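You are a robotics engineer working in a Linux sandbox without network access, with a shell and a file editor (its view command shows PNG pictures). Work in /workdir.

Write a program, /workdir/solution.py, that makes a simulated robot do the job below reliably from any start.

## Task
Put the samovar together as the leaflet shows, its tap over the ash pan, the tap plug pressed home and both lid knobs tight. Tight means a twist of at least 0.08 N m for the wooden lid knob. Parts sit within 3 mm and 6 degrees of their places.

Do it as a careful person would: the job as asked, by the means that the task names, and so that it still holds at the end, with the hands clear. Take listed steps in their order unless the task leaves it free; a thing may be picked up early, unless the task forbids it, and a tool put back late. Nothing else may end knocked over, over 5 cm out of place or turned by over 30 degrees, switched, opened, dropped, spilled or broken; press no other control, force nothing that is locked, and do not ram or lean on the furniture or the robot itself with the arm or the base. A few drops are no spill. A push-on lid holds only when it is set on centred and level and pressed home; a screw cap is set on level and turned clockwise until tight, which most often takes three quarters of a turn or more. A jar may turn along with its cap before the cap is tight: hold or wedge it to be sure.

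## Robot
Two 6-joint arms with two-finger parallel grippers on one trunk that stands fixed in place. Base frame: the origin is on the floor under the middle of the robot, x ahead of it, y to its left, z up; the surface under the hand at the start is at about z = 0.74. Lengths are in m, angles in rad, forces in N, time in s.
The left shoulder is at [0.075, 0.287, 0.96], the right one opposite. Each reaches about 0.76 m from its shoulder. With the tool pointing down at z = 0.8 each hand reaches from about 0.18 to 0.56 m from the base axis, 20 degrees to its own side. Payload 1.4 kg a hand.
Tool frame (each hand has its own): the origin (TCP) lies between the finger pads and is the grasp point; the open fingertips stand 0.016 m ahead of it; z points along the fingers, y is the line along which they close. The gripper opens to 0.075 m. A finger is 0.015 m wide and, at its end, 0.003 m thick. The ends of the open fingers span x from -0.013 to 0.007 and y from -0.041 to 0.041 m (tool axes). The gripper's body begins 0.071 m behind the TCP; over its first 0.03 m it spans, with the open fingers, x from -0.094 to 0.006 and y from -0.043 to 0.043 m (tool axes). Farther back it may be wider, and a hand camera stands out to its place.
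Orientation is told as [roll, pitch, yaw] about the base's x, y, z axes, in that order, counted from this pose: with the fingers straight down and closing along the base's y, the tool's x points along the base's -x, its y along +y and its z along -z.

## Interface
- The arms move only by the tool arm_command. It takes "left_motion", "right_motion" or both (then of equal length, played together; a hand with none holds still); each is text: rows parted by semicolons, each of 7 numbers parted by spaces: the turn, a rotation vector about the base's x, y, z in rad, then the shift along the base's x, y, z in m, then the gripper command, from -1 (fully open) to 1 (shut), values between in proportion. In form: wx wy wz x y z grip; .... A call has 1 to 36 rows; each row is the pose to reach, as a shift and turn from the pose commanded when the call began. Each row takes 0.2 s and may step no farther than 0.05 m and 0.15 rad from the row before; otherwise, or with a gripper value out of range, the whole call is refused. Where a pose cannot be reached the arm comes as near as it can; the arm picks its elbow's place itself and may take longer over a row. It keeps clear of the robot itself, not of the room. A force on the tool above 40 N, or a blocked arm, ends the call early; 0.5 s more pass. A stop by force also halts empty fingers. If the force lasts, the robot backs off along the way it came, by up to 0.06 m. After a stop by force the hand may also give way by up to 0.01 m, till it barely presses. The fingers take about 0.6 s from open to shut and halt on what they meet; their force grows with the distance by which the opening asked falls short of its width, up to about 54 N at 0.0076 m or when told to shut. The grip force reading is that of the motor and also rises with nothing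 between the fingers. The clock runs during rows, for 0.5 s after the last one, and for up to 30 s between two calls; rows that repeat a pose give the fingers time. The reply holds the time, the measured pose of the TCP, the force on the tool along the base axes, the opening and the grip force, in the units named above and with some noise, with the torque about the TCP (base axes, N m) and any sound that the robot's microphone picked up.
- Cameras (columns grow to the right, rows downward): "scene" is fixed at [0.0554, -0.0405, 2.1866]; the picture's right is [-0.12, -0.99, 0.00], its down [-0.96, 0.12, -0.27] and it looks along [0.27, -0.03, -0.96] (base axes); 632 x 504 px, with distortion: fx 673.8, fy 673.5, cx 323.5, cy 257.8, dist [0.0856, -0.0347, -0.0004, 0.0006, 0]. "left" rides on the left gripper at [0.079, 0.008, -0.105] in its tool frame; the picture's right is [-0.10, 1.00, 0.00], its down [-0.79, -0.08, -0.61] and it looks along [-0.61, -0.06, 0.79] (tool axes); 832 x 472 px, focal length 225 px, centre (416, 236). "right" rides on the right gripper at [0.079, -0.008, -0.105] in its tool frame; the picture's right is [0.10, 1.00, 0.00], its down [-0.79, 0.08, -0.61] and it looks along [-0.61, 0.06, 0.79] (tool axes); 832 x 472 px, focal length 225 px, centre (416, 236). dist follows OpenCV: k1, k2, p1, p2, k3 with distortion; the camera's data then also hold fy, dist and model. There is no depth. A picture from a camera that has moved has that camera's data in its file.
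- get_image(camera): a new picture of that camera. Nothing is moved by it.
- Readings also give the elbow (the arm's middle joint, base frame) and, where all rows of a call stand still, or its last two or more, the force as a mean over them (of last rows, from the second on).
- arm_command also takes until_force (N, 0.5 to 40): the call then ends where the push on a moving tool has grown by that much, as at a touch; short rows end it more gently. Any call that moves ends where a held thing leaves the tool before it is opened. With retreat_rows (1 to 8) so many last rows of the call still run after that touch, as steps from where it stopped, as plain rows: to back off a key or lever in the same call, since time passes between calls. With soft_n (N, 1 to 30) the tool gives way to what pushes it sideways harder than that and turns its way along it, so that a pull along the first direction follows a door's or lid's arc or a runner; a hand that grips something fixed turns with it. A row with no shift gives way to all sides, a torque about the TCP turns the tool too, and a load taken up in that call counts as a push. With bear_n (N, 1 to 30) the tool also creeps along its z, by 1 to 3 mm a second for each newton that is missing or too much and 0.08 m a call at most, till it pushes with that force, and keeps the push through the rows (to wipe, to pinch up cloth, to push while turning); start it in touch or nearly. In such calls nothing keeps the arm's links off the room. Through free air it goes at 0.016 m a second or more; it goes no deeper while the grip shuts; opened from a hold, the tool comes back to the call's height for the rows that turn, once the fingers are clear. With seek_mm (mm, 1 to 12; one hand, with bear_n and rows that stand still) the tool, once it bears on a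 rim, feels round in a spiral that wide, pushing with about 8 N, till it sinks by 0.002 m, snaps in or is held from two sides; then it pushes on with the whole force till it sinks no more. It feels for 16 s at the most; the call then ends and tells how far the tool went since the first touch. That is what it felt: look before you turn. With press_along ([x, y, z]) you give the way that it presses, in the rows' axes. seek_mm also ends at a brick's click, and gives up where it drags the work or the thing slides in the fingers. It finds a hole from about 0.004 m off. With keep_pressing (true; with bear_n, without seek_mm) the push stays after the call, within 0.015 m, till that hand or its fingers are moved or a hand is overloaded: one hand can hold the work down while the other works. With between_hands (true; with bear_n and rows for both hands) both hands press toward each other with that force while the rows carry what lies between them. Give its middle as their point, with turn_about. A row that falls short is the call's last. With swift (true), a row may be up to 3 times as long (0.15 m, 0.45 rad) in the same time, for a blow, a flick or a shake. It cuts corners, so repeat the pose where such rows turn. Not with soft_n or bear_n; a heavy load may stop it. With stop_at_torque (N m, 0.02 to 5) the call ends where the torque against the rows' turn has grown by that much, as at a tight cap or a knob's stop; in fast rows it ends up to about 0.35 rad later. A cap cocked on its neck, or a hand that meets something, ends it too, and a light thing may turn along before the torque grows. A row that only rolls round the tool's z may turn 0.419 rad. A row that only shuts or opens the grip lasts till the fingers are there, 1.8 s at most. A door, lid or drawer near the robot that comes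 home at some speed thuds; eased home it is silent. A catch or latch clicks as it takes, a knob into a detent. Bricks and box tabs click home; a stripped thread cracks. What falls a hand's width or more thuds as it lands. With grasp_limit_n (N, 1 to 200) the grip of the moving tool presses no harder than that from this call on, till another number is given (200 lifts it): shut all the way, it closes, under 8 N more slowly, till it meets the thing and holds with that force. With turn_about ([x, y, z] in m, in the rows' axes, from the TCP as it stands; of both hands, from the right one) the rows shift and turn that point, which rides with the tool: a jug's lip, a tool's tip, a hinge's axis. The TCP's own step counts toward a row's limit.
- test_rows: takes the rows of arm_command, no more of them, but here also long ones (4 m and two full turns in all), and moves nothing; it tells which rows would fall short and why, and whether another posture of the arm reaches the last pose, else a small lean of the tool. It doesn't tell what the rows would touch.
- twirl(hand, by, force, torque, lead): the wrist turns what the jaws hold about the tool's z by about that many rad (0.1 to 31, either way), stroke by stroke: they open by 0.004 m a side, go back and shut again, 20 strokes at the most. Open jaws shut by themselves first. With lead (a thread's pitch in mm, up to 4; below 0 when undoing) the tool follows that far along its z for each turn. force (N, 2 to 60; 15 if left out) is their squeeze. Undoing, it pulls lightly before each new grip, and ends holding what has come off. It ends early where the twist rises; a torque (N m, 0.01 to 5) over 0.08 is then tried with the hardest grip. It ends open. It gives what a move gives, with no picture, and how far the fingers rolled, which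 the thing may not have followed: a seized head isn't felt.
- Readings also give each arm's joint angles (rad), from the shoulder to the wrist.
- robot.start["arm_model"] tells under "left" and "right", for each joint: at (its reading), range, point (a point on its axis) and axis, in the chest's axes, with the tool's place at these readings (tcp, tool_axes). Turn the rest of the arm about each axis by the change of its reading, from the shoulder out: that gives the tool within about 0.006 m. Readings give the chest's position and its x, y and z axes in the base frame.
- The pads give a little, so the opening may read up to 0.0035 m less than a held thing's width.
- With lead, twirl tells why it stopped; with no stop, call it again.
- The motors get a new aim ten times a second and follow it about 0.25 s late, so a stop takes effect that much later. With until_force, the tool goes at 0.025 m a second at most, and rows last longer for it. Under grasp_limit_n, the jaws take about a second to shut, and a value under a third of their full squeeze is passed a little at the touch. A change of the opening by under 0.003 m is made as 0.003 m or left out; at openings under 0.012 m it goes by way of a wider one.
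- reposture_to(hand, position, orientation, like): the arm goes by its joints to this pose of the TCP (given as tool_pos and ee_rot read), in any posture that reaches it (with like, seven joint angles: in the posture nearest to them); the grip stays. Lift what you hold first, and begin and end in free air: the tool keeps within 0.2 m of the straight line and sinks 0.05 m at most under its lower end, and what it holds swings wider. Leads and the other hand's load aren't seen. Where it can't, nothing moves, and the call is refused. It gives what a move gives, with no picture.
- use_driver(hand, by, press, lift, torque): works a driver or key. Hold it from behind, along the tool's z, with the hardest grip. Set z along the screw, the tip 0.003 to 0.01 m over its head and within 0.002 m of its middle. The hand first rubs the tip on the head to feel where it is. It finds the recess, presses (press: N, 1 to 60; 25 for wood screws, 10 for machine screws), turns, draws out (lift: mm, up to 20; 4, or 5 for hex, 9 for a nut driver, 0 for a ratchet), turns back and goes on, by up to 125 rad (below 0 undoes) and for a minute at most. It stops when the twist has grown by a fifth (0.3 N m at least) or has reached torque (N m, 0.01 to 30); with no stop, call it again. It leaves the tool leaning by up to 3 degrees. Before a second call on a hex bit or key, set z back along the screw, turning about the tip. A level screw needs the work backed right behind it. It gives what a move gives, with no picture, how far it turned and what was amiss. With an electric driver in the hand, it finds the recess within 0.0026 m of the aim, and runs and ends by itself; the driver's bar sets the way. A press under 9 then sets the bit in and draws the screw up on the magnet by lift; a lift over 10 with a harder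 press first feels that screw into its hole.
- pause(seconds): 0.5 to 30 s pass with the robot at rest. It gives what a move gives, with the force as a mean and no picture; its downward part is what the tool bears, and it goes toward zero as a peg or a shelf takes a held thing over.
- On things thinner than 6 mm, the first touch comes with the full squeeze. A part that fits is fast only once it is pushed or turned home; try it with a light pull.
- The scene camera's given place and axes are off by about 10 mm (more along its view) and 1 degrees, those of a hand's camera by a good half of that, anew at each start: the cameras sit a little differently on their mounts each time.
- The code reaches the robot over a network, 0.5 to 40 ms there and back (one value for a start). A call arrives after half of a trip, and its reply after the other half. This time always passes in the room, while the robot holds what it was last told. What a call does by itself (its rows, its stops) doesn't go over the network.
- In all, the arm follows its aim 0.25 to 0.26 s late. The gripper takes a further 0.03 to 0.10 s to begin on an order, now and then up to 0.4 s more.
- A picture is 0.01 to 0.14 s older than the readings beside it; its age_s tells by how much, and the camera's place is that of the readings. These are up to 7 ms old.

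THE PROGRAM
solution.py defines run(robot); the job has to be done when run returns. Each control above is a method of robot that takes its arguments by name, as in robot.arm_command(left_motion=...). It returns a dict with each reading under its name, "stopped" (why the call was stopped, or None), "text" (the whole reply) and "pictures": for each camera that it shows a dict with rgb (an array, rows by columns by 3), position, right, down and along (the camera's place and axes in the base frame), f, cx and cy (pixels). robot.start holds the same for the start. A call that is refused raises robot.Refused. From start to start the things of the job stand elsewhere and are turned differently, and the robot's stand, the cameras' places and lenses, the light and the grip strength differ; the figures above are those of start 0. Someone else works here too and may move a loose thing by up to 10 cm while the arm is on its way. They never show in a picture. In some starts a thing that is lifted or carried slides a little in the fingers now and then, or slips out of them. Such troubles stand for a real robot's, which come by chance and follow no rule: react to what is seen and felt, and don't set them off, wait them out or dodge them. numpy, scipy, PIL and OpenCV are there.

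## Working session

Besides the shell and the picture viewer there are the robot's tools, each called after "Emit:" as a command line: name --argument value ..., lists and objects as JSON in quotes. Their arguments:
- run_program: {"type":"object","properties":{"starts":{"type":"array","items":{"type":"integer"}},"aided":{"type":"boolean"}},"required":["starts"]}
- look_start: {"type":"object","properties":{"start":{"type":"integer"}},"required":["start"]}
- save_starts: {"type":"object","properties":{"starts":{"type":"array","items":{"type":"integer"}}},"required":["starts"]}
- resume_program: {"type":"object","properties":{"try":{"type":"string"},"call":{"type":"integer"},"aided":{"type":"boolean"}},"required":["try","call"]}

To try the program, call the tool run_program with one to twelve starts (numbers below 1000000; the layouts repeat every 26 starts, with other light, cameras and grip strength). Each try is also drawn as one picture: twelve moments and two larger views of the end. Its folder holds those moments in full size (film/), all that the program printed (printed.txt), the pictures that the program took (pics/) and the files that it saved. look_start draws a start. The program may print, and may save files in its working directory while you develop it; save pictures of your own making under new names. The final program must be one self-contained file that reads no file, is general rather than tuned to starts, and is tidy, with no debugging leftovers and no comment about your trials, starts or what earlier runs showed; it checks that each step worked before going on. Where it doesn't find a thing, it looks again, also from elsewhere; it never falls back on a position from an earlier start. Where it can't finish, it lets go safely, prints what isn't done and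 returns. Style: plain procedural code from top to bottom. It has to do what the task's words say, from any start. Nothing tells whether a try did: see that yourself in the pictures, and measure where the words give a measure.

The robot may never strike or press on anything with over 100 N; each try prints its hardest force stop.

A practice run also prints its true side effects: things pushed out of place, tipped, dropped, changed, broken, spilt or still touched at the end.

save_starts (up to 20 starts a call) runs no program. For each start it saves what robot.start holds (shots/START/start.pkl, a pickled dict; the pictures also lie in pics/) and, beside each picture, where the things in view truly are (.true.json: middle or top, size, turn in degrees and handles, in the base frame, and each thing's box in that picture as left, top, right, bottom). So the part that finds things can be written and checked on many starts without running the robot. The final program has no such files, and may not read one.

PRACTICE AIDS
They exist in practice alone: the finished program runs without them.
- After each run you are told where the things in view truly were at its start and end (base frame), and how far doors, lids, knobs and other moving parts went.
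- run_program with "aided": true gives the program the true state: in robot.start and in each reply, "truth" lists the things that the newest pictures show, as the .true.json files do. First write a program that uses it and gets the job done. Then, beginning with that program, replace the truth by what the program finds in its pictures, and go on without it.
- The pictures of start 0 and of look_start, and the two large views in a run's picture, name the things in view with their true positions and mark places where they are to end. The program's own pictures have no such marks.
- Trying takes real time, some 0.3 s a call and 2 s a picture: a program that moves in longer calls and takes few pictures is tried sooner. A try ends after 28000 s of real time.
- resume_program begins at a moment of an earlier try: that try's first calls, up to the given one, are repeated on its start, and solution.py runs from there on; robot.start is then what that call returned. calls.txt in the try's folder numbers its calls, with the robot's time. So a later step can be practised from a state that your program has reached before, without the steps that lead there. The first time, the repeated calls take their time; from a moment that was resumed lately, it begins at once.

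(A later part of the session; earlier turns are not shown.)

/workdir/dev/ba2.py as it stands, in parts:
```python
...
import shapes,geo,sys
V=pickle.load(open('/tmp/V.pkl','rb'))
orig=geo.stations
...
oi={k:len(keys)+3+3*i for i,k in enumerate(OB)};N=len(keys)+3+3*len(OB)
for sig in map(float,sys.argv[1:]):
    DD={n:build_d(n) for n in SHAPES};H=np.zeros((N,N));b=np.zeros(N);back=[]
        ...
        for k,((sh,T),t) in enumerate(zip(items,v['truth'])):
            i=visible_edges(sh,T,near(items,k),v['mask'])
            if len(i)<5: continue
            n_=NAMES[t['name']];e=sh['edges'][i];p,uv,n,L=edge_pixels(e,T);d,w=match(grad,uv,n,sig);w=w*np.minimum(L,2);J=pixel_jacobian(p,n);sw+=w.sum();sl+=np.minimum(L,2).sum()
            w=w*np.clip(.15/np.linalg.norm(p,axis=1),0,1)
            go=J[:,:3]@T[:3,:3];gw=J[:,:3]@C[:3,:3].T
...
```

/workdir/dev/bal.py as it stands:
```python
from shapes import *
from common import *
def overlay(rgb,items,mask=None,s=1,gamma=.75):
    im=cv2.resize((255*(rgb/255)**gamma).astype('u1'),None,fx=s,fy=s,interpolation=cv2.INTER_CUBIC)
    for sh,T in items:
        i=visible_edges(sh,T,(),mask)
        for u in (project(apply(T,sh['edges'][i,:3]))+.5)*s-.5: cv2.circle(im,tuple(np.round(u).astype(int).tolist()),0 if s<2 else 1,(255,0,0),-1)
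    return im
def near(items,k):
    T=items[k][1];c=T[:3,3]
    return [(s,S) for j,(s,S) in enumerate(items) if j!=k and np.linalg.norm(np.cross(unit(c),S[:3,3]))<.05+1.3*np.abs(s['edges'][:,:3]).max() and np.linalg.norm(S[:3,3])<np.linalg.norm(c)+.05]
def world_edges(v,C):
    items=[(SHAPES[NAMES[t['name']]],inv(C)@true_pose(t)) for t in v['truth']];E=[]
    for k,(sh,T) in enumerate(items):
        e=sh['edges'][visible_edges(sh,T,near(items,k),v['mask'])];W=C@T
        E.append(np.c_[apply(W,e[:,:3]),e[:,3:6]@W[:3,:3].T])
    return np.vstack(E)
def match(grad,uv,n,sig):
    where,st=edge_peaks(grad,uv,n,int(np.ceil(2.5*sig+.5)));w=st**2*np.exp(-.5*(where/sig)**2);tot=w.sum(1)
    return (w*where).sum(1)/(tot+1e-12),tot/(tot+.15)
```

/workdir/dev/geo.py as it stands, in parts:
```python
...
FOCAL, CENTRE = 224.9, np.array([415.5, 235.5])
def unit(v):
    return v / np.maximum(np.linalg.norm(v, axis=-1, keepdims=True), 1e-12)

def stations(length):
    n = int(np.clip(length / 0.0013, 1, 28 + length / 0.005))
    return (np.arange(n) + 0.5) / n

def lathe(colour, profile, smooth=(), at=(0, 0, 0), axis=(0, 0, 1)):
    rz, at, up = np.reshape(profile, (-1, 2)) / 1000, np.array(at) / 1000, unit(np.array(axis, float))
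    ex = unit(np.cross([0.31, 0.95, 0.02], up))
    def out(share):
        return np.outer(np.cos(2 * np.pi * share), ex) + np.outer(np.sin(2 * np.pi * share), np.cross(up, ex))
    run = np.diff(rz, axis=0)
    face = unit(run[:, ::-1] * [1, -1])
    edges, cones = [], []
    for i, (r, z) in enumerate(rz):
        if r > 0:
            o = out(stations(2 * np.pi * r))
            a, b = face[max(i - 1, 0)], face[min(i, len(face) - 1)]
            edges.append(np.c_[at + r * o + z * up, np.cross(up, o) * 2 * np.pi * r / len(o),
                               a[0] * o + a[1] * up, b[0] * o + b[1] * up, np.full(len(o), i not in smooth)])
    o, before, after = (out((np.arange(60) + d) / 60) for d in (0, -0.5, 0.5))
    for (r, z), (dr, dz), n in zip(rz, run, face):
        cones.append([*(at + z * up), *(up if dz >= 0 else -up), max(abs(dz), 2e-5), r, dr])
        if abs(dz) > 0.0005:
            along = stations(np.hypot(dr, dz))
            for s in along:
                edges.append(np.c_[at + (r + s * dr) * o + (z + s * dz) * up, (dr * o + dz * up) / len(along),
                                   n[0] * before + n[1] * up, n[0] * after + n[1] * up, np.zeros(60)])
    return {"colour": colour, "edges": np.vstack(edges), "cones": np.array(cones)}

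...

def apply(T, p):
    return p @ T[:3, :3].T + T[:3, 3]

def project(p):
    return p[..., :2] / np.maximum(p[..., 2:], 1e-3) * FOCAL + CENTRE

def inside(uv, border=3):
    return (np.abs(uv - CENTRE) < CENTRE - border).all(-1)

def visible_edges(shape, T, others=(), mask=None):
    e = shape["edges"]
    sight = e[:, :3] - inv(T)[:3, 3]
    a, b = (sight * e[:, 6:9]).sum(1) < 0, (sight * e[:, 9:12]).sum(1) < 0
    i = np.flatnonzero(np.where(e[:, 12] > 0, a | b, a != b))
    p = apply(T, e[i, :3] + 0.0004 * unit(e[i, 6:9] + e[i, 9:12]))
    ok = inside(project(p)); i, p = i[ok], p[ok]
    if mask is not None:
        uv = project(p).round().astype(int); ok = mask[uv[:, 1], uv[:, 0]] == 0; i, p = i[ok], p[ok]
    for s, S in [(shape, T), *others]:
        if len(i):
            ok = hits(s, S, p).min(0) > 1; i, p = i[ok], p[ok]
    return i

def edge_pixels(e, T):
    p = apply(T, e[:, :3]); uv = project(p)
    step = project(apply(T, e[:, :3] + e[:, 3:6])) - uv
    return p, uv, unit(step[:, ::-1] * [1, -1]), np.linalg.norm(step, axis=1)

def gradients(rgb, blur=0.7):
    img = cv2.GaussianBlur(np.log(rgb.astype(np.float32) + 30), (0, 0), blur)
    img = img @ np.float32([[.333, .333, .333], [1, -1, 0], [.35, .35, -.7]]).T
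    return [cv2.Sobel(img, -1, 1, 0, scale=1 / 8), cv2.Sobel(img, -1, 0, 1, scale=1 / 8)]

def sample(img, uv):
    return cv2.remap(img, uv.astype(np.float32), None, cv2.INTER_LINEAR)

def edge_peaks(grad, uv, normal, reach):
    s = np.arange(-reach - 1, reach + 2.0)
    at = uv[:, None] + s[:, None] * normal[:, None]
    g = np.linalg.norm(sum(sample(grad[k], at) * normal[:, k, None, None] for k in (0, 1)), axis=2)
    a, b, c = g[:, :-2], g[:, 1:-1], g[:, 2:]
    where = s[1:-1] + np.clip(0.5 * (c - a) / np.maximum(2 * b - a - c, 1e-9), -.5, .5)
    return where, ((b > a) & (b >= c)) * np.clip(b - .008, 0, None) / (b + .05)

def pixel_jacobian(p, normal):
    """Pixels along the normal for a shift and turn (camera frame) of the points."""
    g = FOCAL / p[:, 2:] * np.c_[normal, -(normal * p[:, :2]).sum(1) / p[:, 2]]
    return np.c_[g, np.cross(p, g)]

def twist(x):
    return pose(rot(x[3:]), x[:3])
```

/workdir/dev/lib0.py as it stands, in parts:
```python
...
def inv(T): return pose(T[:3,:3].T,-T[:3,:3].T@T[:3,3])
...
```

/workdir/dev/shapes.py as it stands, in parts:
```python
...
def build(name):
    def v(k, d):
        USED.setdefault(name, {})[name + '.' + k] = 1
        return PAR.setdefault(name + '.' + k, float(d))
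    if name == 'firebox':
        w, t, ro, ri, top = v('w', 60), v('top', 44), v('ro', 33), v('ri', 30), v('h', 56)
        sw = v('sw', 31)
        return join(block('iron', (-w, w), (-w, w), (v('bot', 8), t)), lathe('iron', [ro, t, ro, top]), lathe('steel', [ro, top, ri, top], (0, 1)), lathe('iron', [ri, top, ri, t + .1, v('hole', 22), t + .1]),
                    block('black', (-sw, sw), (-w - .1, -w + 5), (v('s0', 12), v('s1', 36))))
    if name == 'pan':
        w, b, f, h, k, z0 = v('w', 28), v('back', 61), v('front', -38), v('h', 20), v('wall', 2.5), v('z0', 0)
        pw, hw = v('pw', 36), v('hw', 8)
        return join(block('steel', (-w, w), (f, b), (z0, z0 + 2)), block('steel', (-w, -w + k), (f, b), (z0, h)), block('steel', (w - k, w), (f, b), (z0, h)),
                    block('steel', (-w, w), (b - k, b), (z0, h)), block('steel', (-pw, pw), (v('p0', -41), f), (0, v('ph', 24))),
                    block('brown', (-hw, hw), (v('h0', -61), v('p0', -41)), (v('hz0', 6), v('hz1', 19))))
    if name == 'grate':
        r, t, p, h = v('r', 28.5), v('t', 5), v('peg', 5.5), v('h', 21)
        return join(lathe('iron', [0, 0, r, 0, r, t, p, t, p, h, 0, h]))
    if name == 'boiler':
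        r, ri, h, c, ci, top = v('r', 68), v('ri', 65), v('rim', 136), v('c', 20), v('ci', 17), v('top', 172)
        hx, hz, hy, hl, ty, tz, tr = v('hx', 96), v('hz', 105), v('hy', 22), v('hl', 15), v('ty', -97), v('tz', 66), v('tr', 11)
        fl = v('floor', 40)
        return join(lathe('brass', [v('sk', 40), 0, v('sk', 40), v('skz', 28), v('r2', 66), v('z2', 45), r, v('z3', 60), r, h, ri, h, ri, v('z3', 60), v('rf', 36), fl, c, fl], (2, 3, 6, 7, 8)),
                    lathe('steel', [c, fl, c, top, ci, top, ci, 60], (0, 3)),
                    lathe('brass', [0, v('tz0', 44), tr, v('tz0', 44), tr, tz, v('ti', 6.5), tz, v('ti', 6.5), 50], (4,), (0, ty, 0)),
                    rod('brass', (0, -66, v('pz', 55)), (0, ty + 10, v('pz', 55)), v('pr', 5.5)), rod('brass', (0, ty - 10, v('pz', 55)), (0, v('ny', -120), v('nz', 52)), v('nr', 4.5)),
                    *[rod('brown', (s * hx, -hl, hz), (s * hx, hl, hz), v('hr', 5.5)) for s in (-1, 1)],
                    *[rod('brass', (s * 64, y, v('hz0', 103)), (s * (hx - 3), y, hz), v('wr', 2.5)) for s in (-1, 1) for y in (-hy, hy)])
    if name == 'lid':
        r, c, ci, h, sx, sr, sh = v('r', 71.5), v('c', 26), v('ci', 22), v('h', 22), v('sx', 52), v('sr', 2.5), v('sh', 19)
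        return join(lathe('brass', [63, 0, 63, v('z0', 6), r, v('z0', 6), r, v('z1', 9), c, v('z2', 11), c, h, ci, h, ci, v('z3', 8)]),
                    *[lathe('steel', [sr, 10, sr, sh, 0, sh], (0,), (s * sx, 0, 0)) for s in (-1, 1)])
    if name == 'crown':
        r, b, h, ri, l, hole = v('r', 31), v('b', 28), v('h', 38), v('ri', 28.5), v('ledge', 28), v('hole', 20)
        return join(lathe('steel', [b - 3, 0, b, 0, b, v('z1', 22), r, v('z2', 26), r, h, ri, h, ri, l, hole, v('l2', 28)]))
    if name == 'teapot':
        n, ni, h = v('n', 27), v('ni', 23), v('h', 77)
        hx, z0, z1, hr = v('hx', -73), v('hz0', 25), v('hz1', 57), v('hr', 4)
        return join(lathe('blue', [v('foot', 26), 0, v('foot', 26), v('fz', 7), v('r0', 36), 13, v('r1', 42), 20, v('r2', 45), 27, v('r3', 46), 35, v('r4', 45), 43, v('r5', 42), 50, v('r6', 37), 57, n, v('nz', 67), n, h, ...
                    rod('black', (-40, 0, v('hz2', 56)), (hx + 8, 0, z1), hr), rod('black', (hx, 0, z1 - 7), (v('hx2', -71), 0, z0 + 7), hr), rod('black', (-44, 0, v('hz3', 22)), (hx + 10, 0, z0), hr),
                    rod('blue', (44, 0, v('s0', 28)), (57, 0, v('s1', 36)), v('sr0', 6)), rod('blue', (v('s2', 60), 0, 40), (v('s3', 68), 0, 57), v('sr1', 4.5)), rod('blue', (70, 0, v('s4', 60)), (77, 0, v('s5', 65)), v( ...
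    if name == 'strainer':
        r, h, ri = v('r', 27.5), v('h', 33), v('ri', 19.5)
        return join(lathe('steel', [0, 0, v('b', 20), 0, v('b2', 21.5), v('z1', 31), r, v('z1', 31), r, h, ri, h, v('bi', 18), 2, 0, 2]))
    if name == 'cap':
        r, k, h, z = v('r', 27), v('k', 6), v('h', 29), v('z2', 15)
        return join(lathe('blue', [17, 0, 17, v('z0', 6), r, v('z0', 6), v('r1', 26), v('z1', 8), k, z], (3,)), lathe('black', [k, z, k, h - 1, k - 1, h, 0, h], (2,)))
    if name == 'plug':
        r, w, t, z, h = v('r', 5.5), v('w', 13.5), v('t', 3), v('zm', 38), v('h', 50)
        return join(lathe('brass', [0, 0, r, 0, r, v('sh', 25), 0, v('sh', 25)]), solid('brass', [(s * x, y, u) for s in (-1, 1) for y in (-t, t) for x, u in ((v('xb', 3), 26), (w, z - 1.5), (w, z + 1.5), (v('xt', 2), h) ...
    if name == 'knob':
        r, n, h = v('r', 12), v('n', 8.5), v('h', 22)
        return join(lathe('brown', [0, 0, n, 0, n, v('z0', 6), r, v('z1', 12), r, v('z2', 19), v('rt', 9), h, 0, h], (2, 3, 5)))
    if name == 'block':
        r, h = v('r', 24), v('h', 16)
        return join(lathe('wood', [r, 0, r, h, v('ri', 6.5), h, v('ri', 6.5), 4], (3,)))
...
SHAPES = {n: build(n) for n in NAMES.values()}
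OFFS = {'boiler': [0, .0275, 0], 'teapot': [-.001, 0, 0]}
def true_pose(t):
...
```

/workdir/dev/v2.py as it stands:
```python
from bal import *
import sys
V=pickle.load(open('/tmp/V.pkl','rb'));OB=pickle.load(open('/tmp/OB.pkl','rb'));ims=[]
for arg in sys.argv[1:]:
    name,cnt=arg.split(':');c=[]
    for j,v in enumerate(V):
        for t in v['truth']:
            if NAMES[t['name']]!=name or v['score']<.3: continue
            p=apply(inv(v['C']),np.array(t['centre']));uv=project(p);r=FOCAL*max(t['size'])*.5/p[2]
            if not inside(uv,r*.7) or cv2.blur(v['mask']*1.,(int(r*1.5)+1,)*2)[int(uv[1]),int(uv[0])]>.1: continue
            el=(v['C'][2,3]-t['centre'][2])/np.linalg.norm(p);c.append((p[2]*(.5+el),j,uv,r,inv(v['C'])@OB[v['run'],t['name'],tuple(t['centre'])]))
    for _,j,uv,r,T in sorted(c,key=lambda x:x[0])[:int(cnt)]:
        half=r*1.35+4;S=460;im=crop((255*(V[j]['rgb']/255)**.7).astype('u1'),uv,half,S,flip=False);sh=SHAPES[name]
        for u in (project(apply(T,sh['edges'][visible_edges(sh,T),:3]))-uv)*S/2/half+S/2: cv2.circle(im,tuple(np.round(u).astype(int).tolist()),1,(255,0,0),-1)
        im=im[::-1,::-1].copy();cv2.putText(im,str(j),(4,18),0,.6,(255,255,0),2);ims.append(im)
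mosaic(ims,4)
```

View /tmp/a.png

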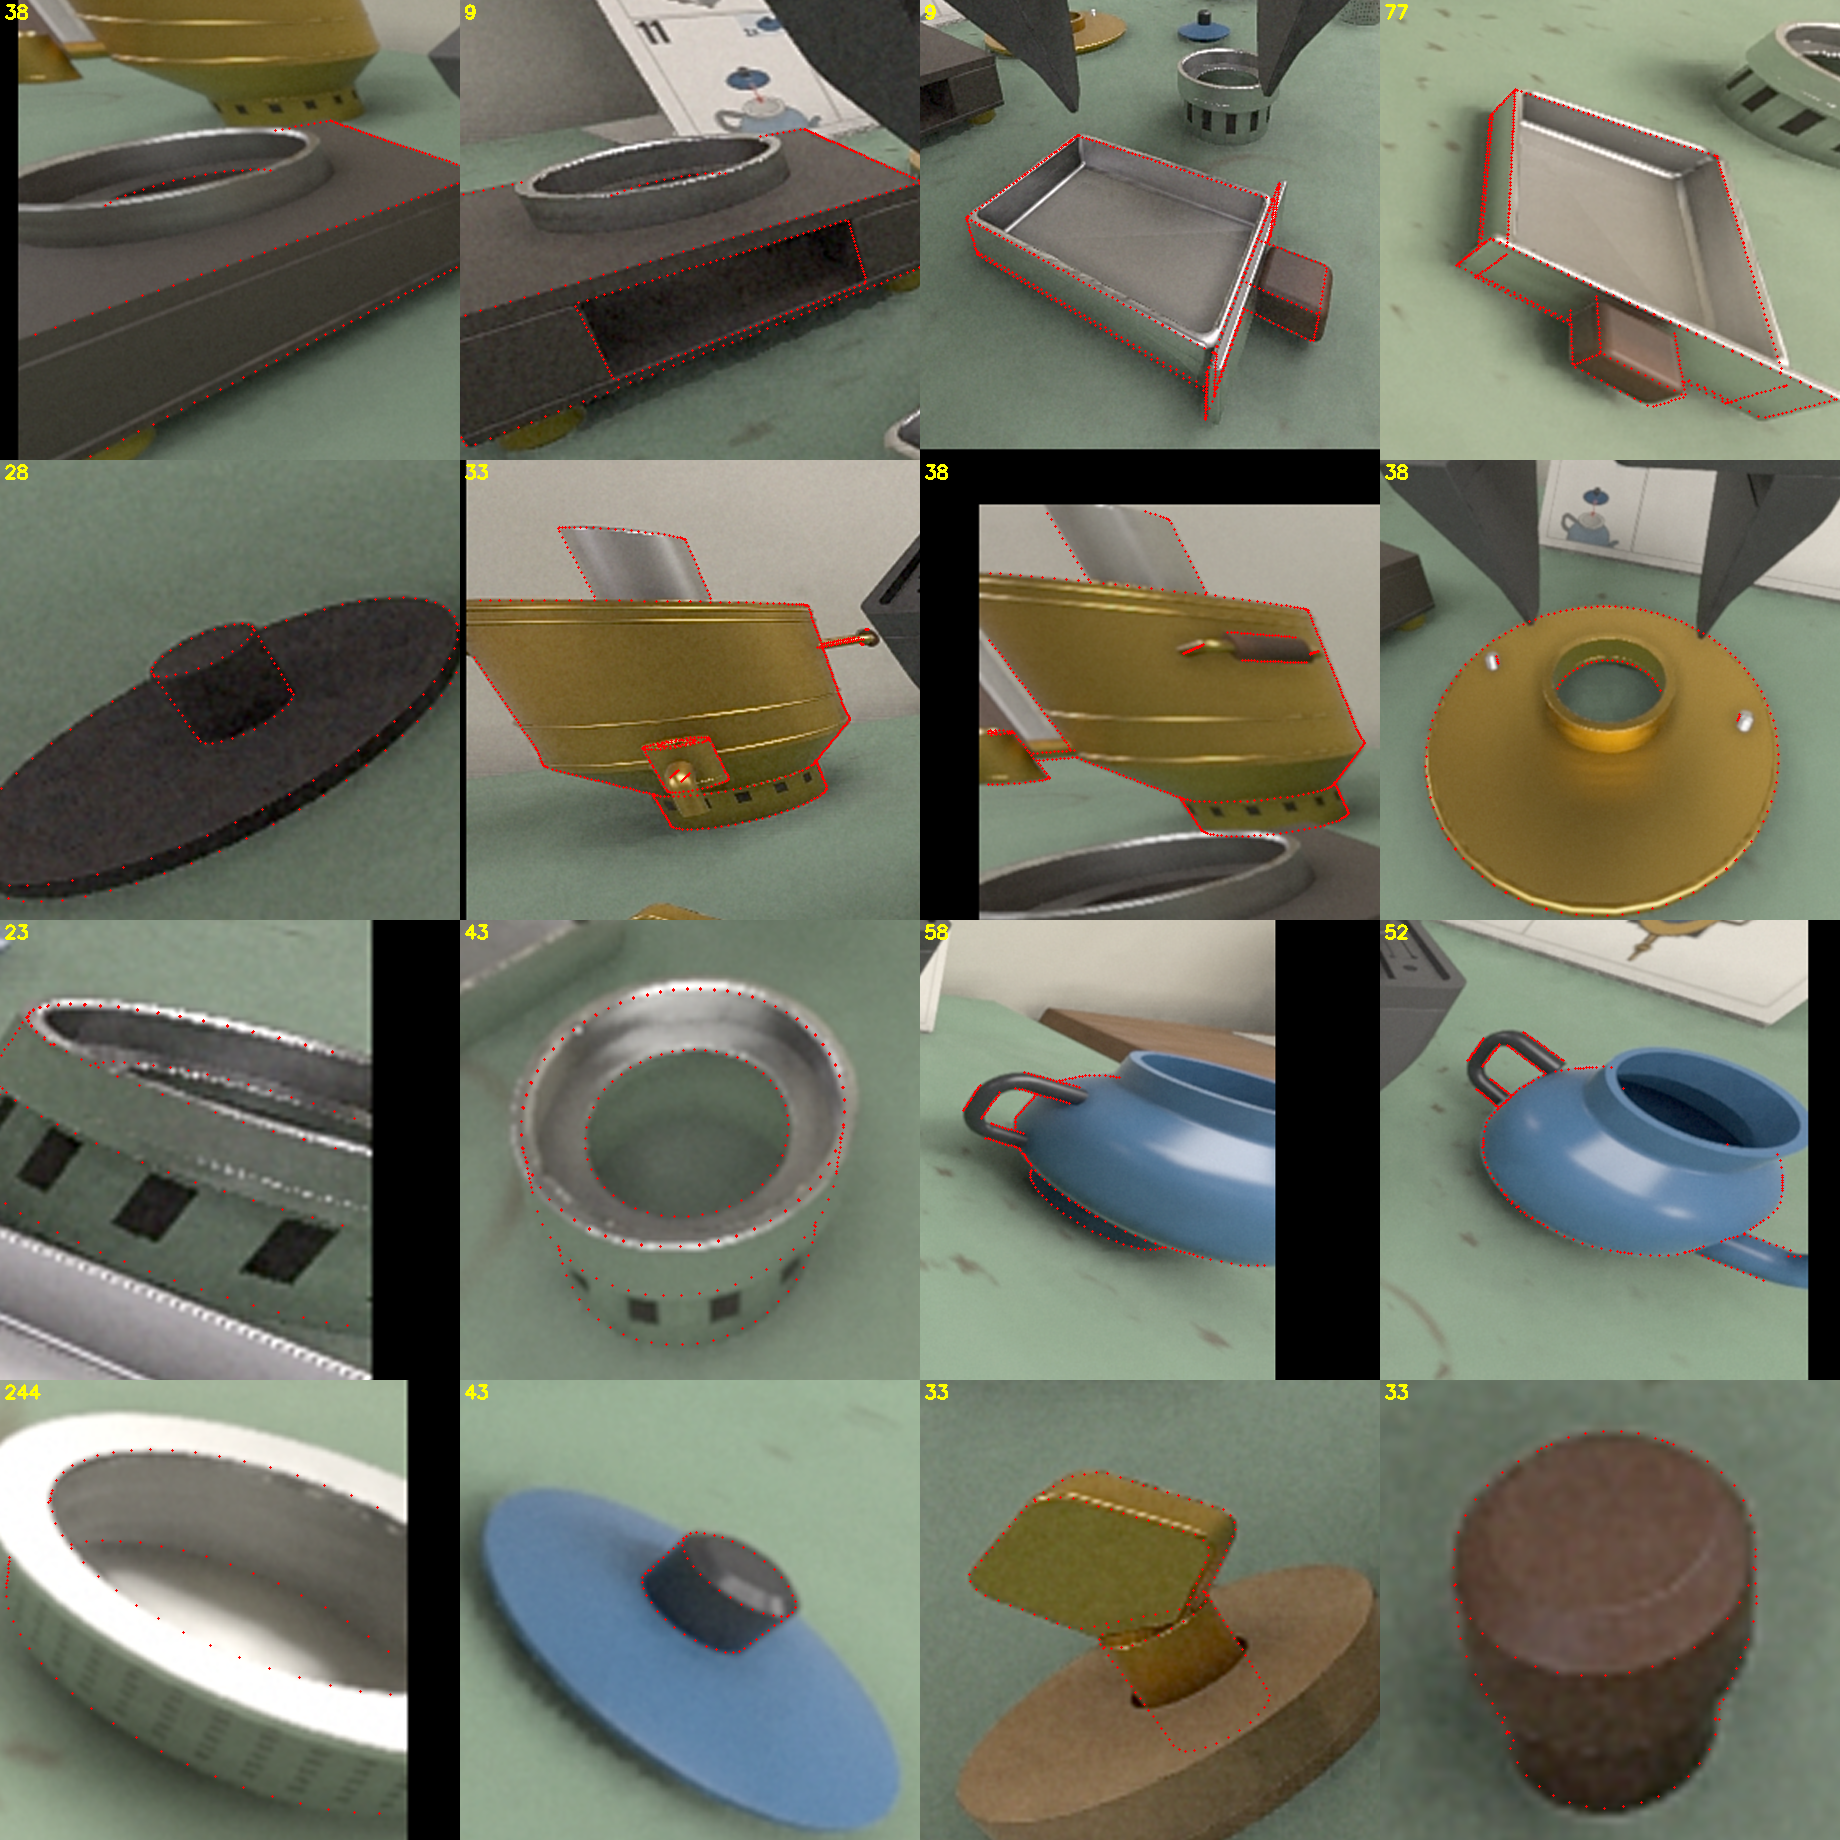

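```bash
cd /workdir/dev; rm par.json; python3 - <<'E'
s=open('geo.py').read()
a=s.index('def lathe');b=s.index('def apply')
s=s[:a]+'''PALETTE = {"table": (115, 145, 120), "mirror": (95, 115, 98), "steel": (185, 185, 182), "grey": (115, 113, 110), "iron": (80, 73, 71),
           "black": (40, 38, 38), "brass": (150, 110, 35), "bronze": (85, 60, 15), "blue": (70, 115, 160), "navy": (25, 48, 72), "brown": (85, 58, 50), "wood": (170, 130, 98)}
TONE = {name: i for i, name in enumerate(PALETTE)}

def lathe(outline, at=(0, 0, 0), axis=(0, 0, 1)):
    rz, sharp, tones = [], [], []
    for word in outline.split():
        if word in TONE:
            tone = TONE[word]
        else:
            rz.append([float(v) / 1000 for v in word.rstrip("~").split(",")])
            sharp.append(not word.endswith("~"))
            tones.append(tone)
    at, up = np.array(at) / 1000, unit(np.array(axis, float))
    ex = unit(np.cross([0.31, 0.95, 0.02], up))
    def out(share):
        return np.outer(np.cos(2 * np.pi * share), ex) + np.outer(np.sin(2 * np.pi * share), np.cross(up, ex))
    run = np.diff(rz, axis=0)
    face = unit(run[:, ::-1] * [1, -1])
    edges, cones = [], []
    for i, (r, z) in enumerate(rz):
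        if r > 0:
            o = out(stations(2 * np.pi * r))
            a, b = face[max(i - 1, 0)], face[min(i, len(face) - 1)]
            edges.append(np.c_[at + r * o + z * up, np.cross(up, o) * 2 * np.pi * r / len(o),
                               a[0] * o + a[1] * up, b[0] * o + b[1] * up, np.full(len(o), sharp[i])])
    o, before, after = (out((np.arange(60) + d) / 60) for d in (0, -0.5, 0.5))
    for (r, z), (dr, dz), n, tone in zip(rz, run, face, tones[1:]):
        cones.append([*(at + z * up), *(up if dz >= 0 else -up), max(abs(dz), 2e-5), r, dr, tone])
        if abs(dz) > 0.0005:
            along = stations(np.hypot(dr, dz))
            for s in along:
                edges.append(np.c_[at + (r + s * dr) * o + (z + s * dz) * up, (dr * o + dz * up) / len(along),
                                   n[0] * before + n[1] * up, n[0] * after + n[1] * up, np.zeros(60)])
    return {"edges": np.vstack(edges), "cones": np.array(cones), "solids": []}

def rod(tone, a, b, r):
    return lathe(f"{tone} {r},0~ {r},{np.linalg.norm(np.subtract(b, a))}~", a, np.subtract(b, a))

def solid(top, side, corners):
    hull = ConvexHull(np.array(corners) / 1000)
    edges = []
    pairs = {tuple(sorted(np.delete(hull.simplices[i], k))): (i, j) for i, row in enumerate(hull.neighbors) for k, j in enumerate(row)}
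    for ends, (i, j) in sorted(pairs.items()):
        n, m = hull.equations[[i, j], :3]
        if n @ m < 0.999:
            a, b = hull.points[list(ends)]
            along = stations(np.linalg.norm(b - a))
            edges += [[*(a + s * (b - a)), *((b - a) / len(along)), *n, *m, n @ m < 0.5] for s in along]
    planes = np.unique(hull.equations.round(7), axis=0)
    return {"edges": np.array(edges), "cones": np.zeros((0, 10)), "solids": [np.c_[planes, np.where(planes[:, 2] > 0.5, TONE[top], TONE[side])]]}

def block(top, side, xs, ys, zs):
    return solid(top, side, [(x, y, z) for x in xs for y in ys for z in zs])

def join(*pieces):
    return {"edges": np.vstack([p["edges"] for p in pieces]), "cones": np.vstack([p["cones"] for p in pieces]), "solids": [s for p in pieces for s in p["solids"]]}

def cast(bodies, points):
    """For rays from the camera through the points: the share of the way at which a body is met, and its tone."""
    share, tone = np.full(len(points), np.inf), np.zeros(len(points), int)
    def meet(t, tones):
        nearer = t < share
        share[nearer], tone[nearer] = t[nearer], tones[nearer]
    with np.errstate(all="ignore"):
        for shape, T in bodies:
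            eye, rays = inv(T)[:3, 3], points @ T[:3, :3]
            for planes in shape["solids"]:
                slope = rays @ planes[:, :3].T
                t = -(planes[:, :3] @ eye + planes[:, 3]) / slope
                enter, leave = np.where(slope < 0, t, 0), np.where(slope > 0, t, np.inf).min(1)
                meet(np.where(enter.max(1) < leave, enter.max(1), np.inf), planes[enter.argmax(1), 4])
            c = shape["cones"]
            if len(c):
                e, up, height, r, k = eye - c[:, :3], c[:, 3:6], c[:, 6], c[:, 7], c[:, 8] / c[:, 6]
                ez, dz = (e * up).sum(1), rays @ up.T
                a = (rays * rays).sum(1)[:, None] - (1 + k * k) * dz * dz
                b = rays @ e.T - (ez + k * (r + k * ez)) * dz
                root = np.sqrt(b * b - a * ((e * e).sum(1) - ez * ez - (r + k * ez) ** 2))
                t = np.array([-b - root, -b + root]) / a
                z = ez + t * dz
                t = np.where((t > 0) & (z >= 0) & (z <= height), t, np.inf).min(0)
                meet(t.min(1), c[t.argmin(1), 9])
    return share, tone

'''+s[b:]
a=s.index('def visible_edges');b=s.index('def edge_pixels')
s=s[:a]+'''def rays(uv):
    return np.concatenate([(uv - CENTRE) / FOCAL, np.ones_like(uv[..., :1])], -1)

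def opponent(rgb):
    return np.log(np.float32(rgb) + 30) @ np.float32([[.333, .333, .333], [1.5, -1.5, 0], [.4, .4, -.8]]).T
TINT = opponent(list(PALETTE.values()))

def visible_edges(shape, T, others=(), mask=None, contrast=False):
    e = shape["edges"]
    sight = e[:, :3] - inv(T)[:3, 3]
    a, b = (sight * e[:, 6:9]).sum(1) < 0, (sight * e[:, 9:12]).sum(1) < 0
    i = np.flatnonzero(np.where(e[:, 12] > 0, a | b, a != b))
    p = apply(T, e[i, :3] + 0.0004 * unit(e[i, 6:9] + e[i, 9:12]))
    ok = inside(project(p)); i, p = i[ok], p[ok]
    if mask is not None:
        uv = project(p).round().astype(int); ok = mask[uv[:, 1], uv[:, 0]] == 0; i, p = i[ok], p[ok]
    bodies = [(shape, T), *others]
    i = i[cast(bodies, p)[0] > 1]
    if not contrast: return i
    _, uv, n, _ = edge_pixels(e[i], T)
    tint = TINT[cast(bodies, rays(np.r_[uv + .8 * n, uv - .8 * n]))[1]]
    return i, tint[:len(i)] - tint[len(i):]

'''+s[b:]
a=s.index('def gradients');b=s.index('def pixel_jac')
s=s[:a]+'''def gradients(rgb, blur=0.7):
    img = cv2.GaussianBlur(np.float32(rgb), (0, 0), blur)
    soft = cv2.GaussianBlur(img, (0, 0), 3) + 30
    mix = np.float32([[.333, .333, .333], [1.5, -1.5, 0], [.4, .4, -.8]])
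    return [cv2.transform(cv2.Sobel(img, -1, 1 - k, k, scale=1 / 8) / soft, mix) for k in (0, 1)]

def sample(img, uv):
    return cv2.remap(img, uv.astype(np.float32), None, cv2.INTER_LINEAR)

def strength(grad, at, normal, contrast):
    g = sample(grad[0], at) * np.float32(normal[:, 0, None, None]) + sample(grad[1], at) * np.float32(normal[:, 1, None, None])
    size = np.sqrt((g * g).sum(2)) + 1e-6
    return size, 1 / (1 + np.exp(-8 * (g @ np.float32(contrast[:, :, None]))[..., 0] / size))

def edge_peaks(grad, uv, normal, contrast, reach):
    s = np.arange(-reach - 1, reach + 2.0)
    g, agrees = strength(grad, uv[:, None] + s[:, None] * normal[:, None], normal, contrast)
    a, b, c = g[:, :-2], g[:, 1:-1], g[:, 2:]
    where = s[1:-1] + np.clip(0.5 * (c - a) / np.maximum(2 * b - a - c, 1e-9), -.5, .5)
    return where, ((b > a) & (b >= c)) * agrees[:, 1:-1] * np.clip(b - .01, 0, None) / (b + .04)

'''+s[b:]
open('geo.py','w').write(s)
s=open('bal.py').read()
s=s.replace('def match(grad,uv,n,sig)','def match(grad,uv,n,m,sig)').replace('edge_peaks(grad,uv,n,','edge_peaks(grad,uv,n,m,').replace(' and np.linalg.norm(S[:3,3])<np.linalg.norm(c)+.05','')
open('bal.py','w').write(s)
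s=open('ba2.py').read()
s=s.replace("i=visible_edges(sh,T,near(items,k),v['mask'])","i,m=visible_edges(sh,T,near(items,k),v['mask'],True)").replace('match(grad,uv,n,sig)','match(grad,uv,n,m,sig)').replace("np.clip(.15/np.linalg.norm(p,axis=1),0,1)","np.clip(.15/np.linalg.norm(p,axis=1),0,1)**2").replace("+=1e7","+=np.array([1e16 if k in FIX else 1e7 for k in keys])").replace("for sig in map","FIX='firebox.h pan.ph grate.h boiler.top lid.h crown.h teapot.h strainer.h cap.h plug.h knob.h block.h'.split()\nfor sig in map")
open('ba2.py','w').write(s)
s=open('shapes.py').read()
a=s.index("    if name == 'firebox'");b=s.index('NAMES =')
s=s[:a]+'''    if name == 'firebox':
        w, t, ro, ri, top, sw = v('w', 60), v('top', 44), v('ro', 34), v('ri', 30.5), v('h', 56), v('sw', 33)
        return join(block('iron', 'iron', (-w, w), (-w, w), (v('bot', 10), t)), lathe(f"iron {ro},{t} {ro},{top} steel {ri},{top} iron {ri},{t+.1} {v('hole', 21)},{t+.1} black 0,{t+.1}"),
                    block('black', 'black', (-sw, sw), (-w - .1, -w + 5), (v('s0', 14), v('s1', 38))))
    if name == 'pan':
        w, b, f, h, k, z0 = v('w', 30.5), v('back', 60.5), v('front', -37), v('h', 20), v('wall', 2), v('z0', 0)
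        pw, hw, p0 = v('pw', 36), v('hw', 8), v('p0', -41)
        return join(block('steel', 'grey', (-w+1, w-1), (f+1, b-1), (1, 2)), block('steel', 'grey', (-w, -w + k), (f, b), (z0, h)), block('steel', 'grey', (w - k, w), (f, b), (z0, h)),
                    block('steel', 'grey', (-w, w), (b - k, b), (z0, h)), block('steel', 'grey', (-w, w), (f, f + k), (z0, h)), block('steel', 'grey', (-pw, pw), (p0, v('p1', -38.5)), (0, v('ph', 24))),
                    block('brown', 'brown', (-hw, hw), (v('h0', -61), p0), (v('hz0', 7), v('hz1', 19))))
    if name == 'grate':
        r, t, p, h = v('r', 28.5), v('t', 5), v('peg', 5.5), v('h', 21)
        return lathe(f"black {r},0 {r},{t} iron {p},{t} black {p},{h} iron 0,{h}")
    if name == 'boiler':
        r, ri, h, c, ci, top = v('r', 68), v('ri', 64.5), v('rim', 136), v('c', 22), v('ci', 18), v('top', 172)
        hx, hz, hy, hl, ty, tz, tr, ti, sk = v('hx', 95), v('hz', 113), v('hy', 24), v('hl', 15), v('ty', -93.6), v('tz', 68), v('tr', 11), v('ti', 6.3), v('sk', 40)
        return join(lathe(f"bronze {sk},0 {sk},{v('skz', 25)} brass {r},{v('z2', 53)} {r},{h} {ri},{h} bronze {ri},54~ 38,28~ {c},28~"),
                    lathe(f"grey {c},28~ {c},{top} steel {ci},{top} black {ci},60~ 0,60"),
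                    lathe(f"bronze 0,{v('tz0', 45)} {tr},{v('tz0', 45)} {tr},{tz} brass {ti},{tz} bronze {ti},50~ 0,50", (0, ty, 0)),
                    rod('brass', (0, -68, v('pz', 56)), (0, ty + 11, v('pz', 56)), 5), rod('brass', (0, ty - 11, v('pz', 56)), (0, -117, v('nz', 55)), 4), rod('brass', (0, v('ny', -119), 52), (0, v('ny2', -121), 42), 4),
                    *[rod('brown', (s * hx, -hl, hz), (s * hx, hl, hz), v('hr', 6)) for s in (-1, 1)],
                    *[rod('brass', (s * 64, y, v('hz0', 108)), (s * (hx - 3), y, hz), 2.7) for s in (-1, 1) for y in (-hy, hy)])
    if name == 'lid':
        r, c, ci, h, sx, sr, sh = v('r', 70), v('c', 27.5), v('ci', 23.5), v('h', 22), v('sx', 53), v('sr', 2.5), v('sh', 18)
        return join(lathe(f"brass 62,0~ 62,6~ {r},{v('z0', 6)} {r},{v('z1', 9)}~ {c},{v('z2', 10)} {c},{h} {ci},{h} bronze {ci},{v('z3', 6.5)}"),
                    *[lathe(f"steel {sr},10 {sr},{sh}~ 0,{sh}", (s * sx, 0, 0)) for s in (-1, 1)])
    if name == 'crown':
        r, b, h, ri, l, hole = v('r', 30.5), v('b', 27), v('h', 38), v('ri', 27.5), v('ledge', 28), v('hole', 18.6)
        return lathe(f"mirror {b},0 {b},22~ {r},{v('z2', 24)} {r},{h} steel {ri},{h} grey {ri},{l}~ steel {hole},{l} mirror {hole},25~")
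    if name == 'teapot':
        n, ni, h, ft = v('n', 27), v('ni', 23.5), v('h', 77), v('foot', 25)
        hx, z0, z1, hr = v('hx', -72), v('hz0', 29), v('hz1', 60), v('hr', 4)
        return join(lathe(f"navy {ft},0 {ft},8~ blue {v('r0', 33)},13~ {v('r1', 41)},20~ {v('r2', 44)},27~ {v('r3', 45)},35~ {v('r4', 44)},43~ {v('r5', 42)},50~ {v('r6', 37)},57~ {n},{v('nz', 66)} {n},{h} {ni},{h} navy {ni},{v('nz2', 66)} black 40,40~ 0,8"),
                    rod('black', (-38, 0, v('hz2', 58)), (hx + 8, 0, z1), hr), rod('black', (hx, 0, z1 - 7), (v('hx2', -71), 0, z0 + 7), hr), rod('black', (-44, 0, v('hz3', 27)), (hx + 10, 0, z0), hr),
                    rod('blue', (44, 0, v('s0', 31)), (55, 0, v('s1', 38)), v('sr0', 6)), rod('blue', (v('s2', 59), 0, 42), (v('s3', 64), 0, 57), v('sr1', 5)), rod('blue', (68, 0, v('s4', 63)), (76, 0, v('s5', 68)), v('sr2', 3.5)))
    if name == 'strainer':
        r, h, ri = v('r', 27.3), v('h', 33), v('ri', 19.5)
        return lathe(f"mirror {v('b', 21.5)},0 {v('b', 21.5)},30~ {r},{v('z1', 30)} {r},{h} steel {ri},{h} grey {ri},2~ 0,2")
    if name == 'cap':
        r, k, h, z = v('r', 27), v('k', 6.5), v('h', 29), v('z2', 15.5)
        return lathe(f"navy 17,0 17,6~ blue {r},{v('z0', 6.5)} {r},{v('z1', 9)}~ {k},{z} black {k},{h-1.2} iron {k-1.2},{h}~ 0,{h}")
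    if name == 'plug':
        r, w, t, z, h, sh = v('r', 5.5), v('w', 13.3), v('t', 3), v('zm', 38), v('h', 50), v('sh', 24.5)
        return join(lathe(f"brass 0,0 {r},0 {r},{sh} 0,{sh}"), solid('brass', 'brass', [(s * x, y, u) for s in (-1, 1) for y in (-t, t) for x, u in ((v('xb', 5), 26), (w, z - 1.5), (w, z + 1.5), (v('xt', 2), h))]))
    if name == 'knob':
        r, n, h = v('r', 12), v('n', 9), v('h', 22)
        return lathe(f"brown 0,0 {n},0 {n},{v('z0', 5)}~ {r},{v('z1', 13)}~ {r},{v('z2', 19)} {v('rt', 9.3)},{h}~ 0,{h}")
    if name == 'block':
        r, h, ri = v('r', 22), v('h', 16), v('ri', 6.4)
        return lathe(f"wood {r},0 {r},{h} {ri},{h} black {ri},4~")
'''+s[b:]
s=s.replace("[0, .0275, 0]","[0, .026, 0]").replace("[-.001, 0, 0]","[.0007, 0, 0]")
open('shapes.py','w').write(s)
import pickle
V=pickle.load(open('/tmp/V.pkl','rb'))
for v in V: v['C'][2,3]+=.0013
pickle.dump(V,open('/tmp/V.pkl','wb'))
E
export OMP_NUM_THREADS=1 OPENBLAS_NUM_THREADS=1; time python3 ba2.py 1.5 1.5 1.2 1 1 1 .8 .8 | grep -v "^('"; python3 v2.py firebox:2 pan:2 grate:1 boiler:2 lid:1 crown:2 teapot:2 strainer:1 cap:1 plug:1 knob:1
```

```text
x cap.z0
1.5 intr [ 0.1164  0.0038 -0.0893] 0.6260108940442647
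x cap.z0
1.5 intr [ 0.131  -0.0771 -0.1028] 0.640640376284951
x cap.z0
1.2 intr [ 0.1198 -0.0524 -0.0689] 0.6253963079358674
x cap.z0
1.0 intr [ 0.0986 -0.0547 -0.0786] 0.6100643824328003
x cap.z0
1.0 intr [ 0.0959 -0.0612 -0.089 ] 0.6102911791855811
x cap.z0
1.0 intr [ 0.0972 -0.0592 -0.0945] 0.6105517577266358
x cap.z0
0.8 intr [ 0.0839 -0.0318 -0.0708] 0.5884437516780407
x cap.z0
0.8 intr [ 0.0798 -0.0323 -0.0718] 0.5882787108651943
firebox w=59.8 top=44.0 ro=34.2 ri=30.3 h=56.0 sw=32.9 bot=10.8 hole=20.6 s0=15.2 s1=38.5
pan w=30.7 back=60.8 front=-36.5 h=19.6 wall=2.4 z0=1.3 pw=35.6 hw=8.5 p0=-40.1 p1=-37.2 ph=24.0 h0=-60.2 hz0=7.5 hz1=19.2
grate r=28.0 t=5.0 peg=5.8 h=21.0
boiler r=68.0 ri=64.5 rim=134.7 c=22.1 ci=17.4 top=172.0 hx=94.8 hz=112.3 hy=24.8 hl=15.0 ty=-93.8 tz=67.4 tr=10.8 ti=5.9 sk=40.0 skz=22.4 z2=51.3 tz0=44.8 pz=58.5 nz=52.3 ny=-116.0 ny2=-117.3 hr=6.2 hz0=108.2
lid r=69.1 c=26.9 ci=22.8 h=22.0 sx=55.9 sr=2.2 sh=16.2 z0=9.0 z1=9.9 z2=10.7 z3=8.0
crown r=30.0 b=25.4 h=38.0 ri=26.8 ledge=28.1 hole=18.7 z2=24.4
teapot n=26.8 ni=23.6 h=77.0 foot=23.9 hx=-71.5 hz0=29.0 hz1=60.6 hr=4.1 r0=31.3 r1=40.5 r2=44.6 r3=44.4 r4=44.1 r5=42.3 r6=37.6 nz=65.6 nz2=65.0 hz2=57.9 hx2=-72.0 hz3=27.9 s0=31.7 s1=38.3 sr0=6.8 s2=60.0 s3=63.0 sr1=5.1 s4=63.3 s5=68.0 sr2=4.0
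strainer r=27.6 h=33.0 ri=19.5 b=21.5 z1=32.8
cap r=26.6 k=6.7 h=29.0 z2=16.0 z0=6.5 z1=9.7
plug r=5.3 w=13.0 t=2.7 zm=37.8 h=50.0 sh=23.7 xb=5.9 xt=1.8
knob r=11.9 n=8.5 h=22.0 z0=0.0 z1=13.3 z2=19.0 rt=9.2
block r=21.9 h=16.0 ri=6.2
real	2m3.217s
user	2m0.981s
sys	0m1.941s
```

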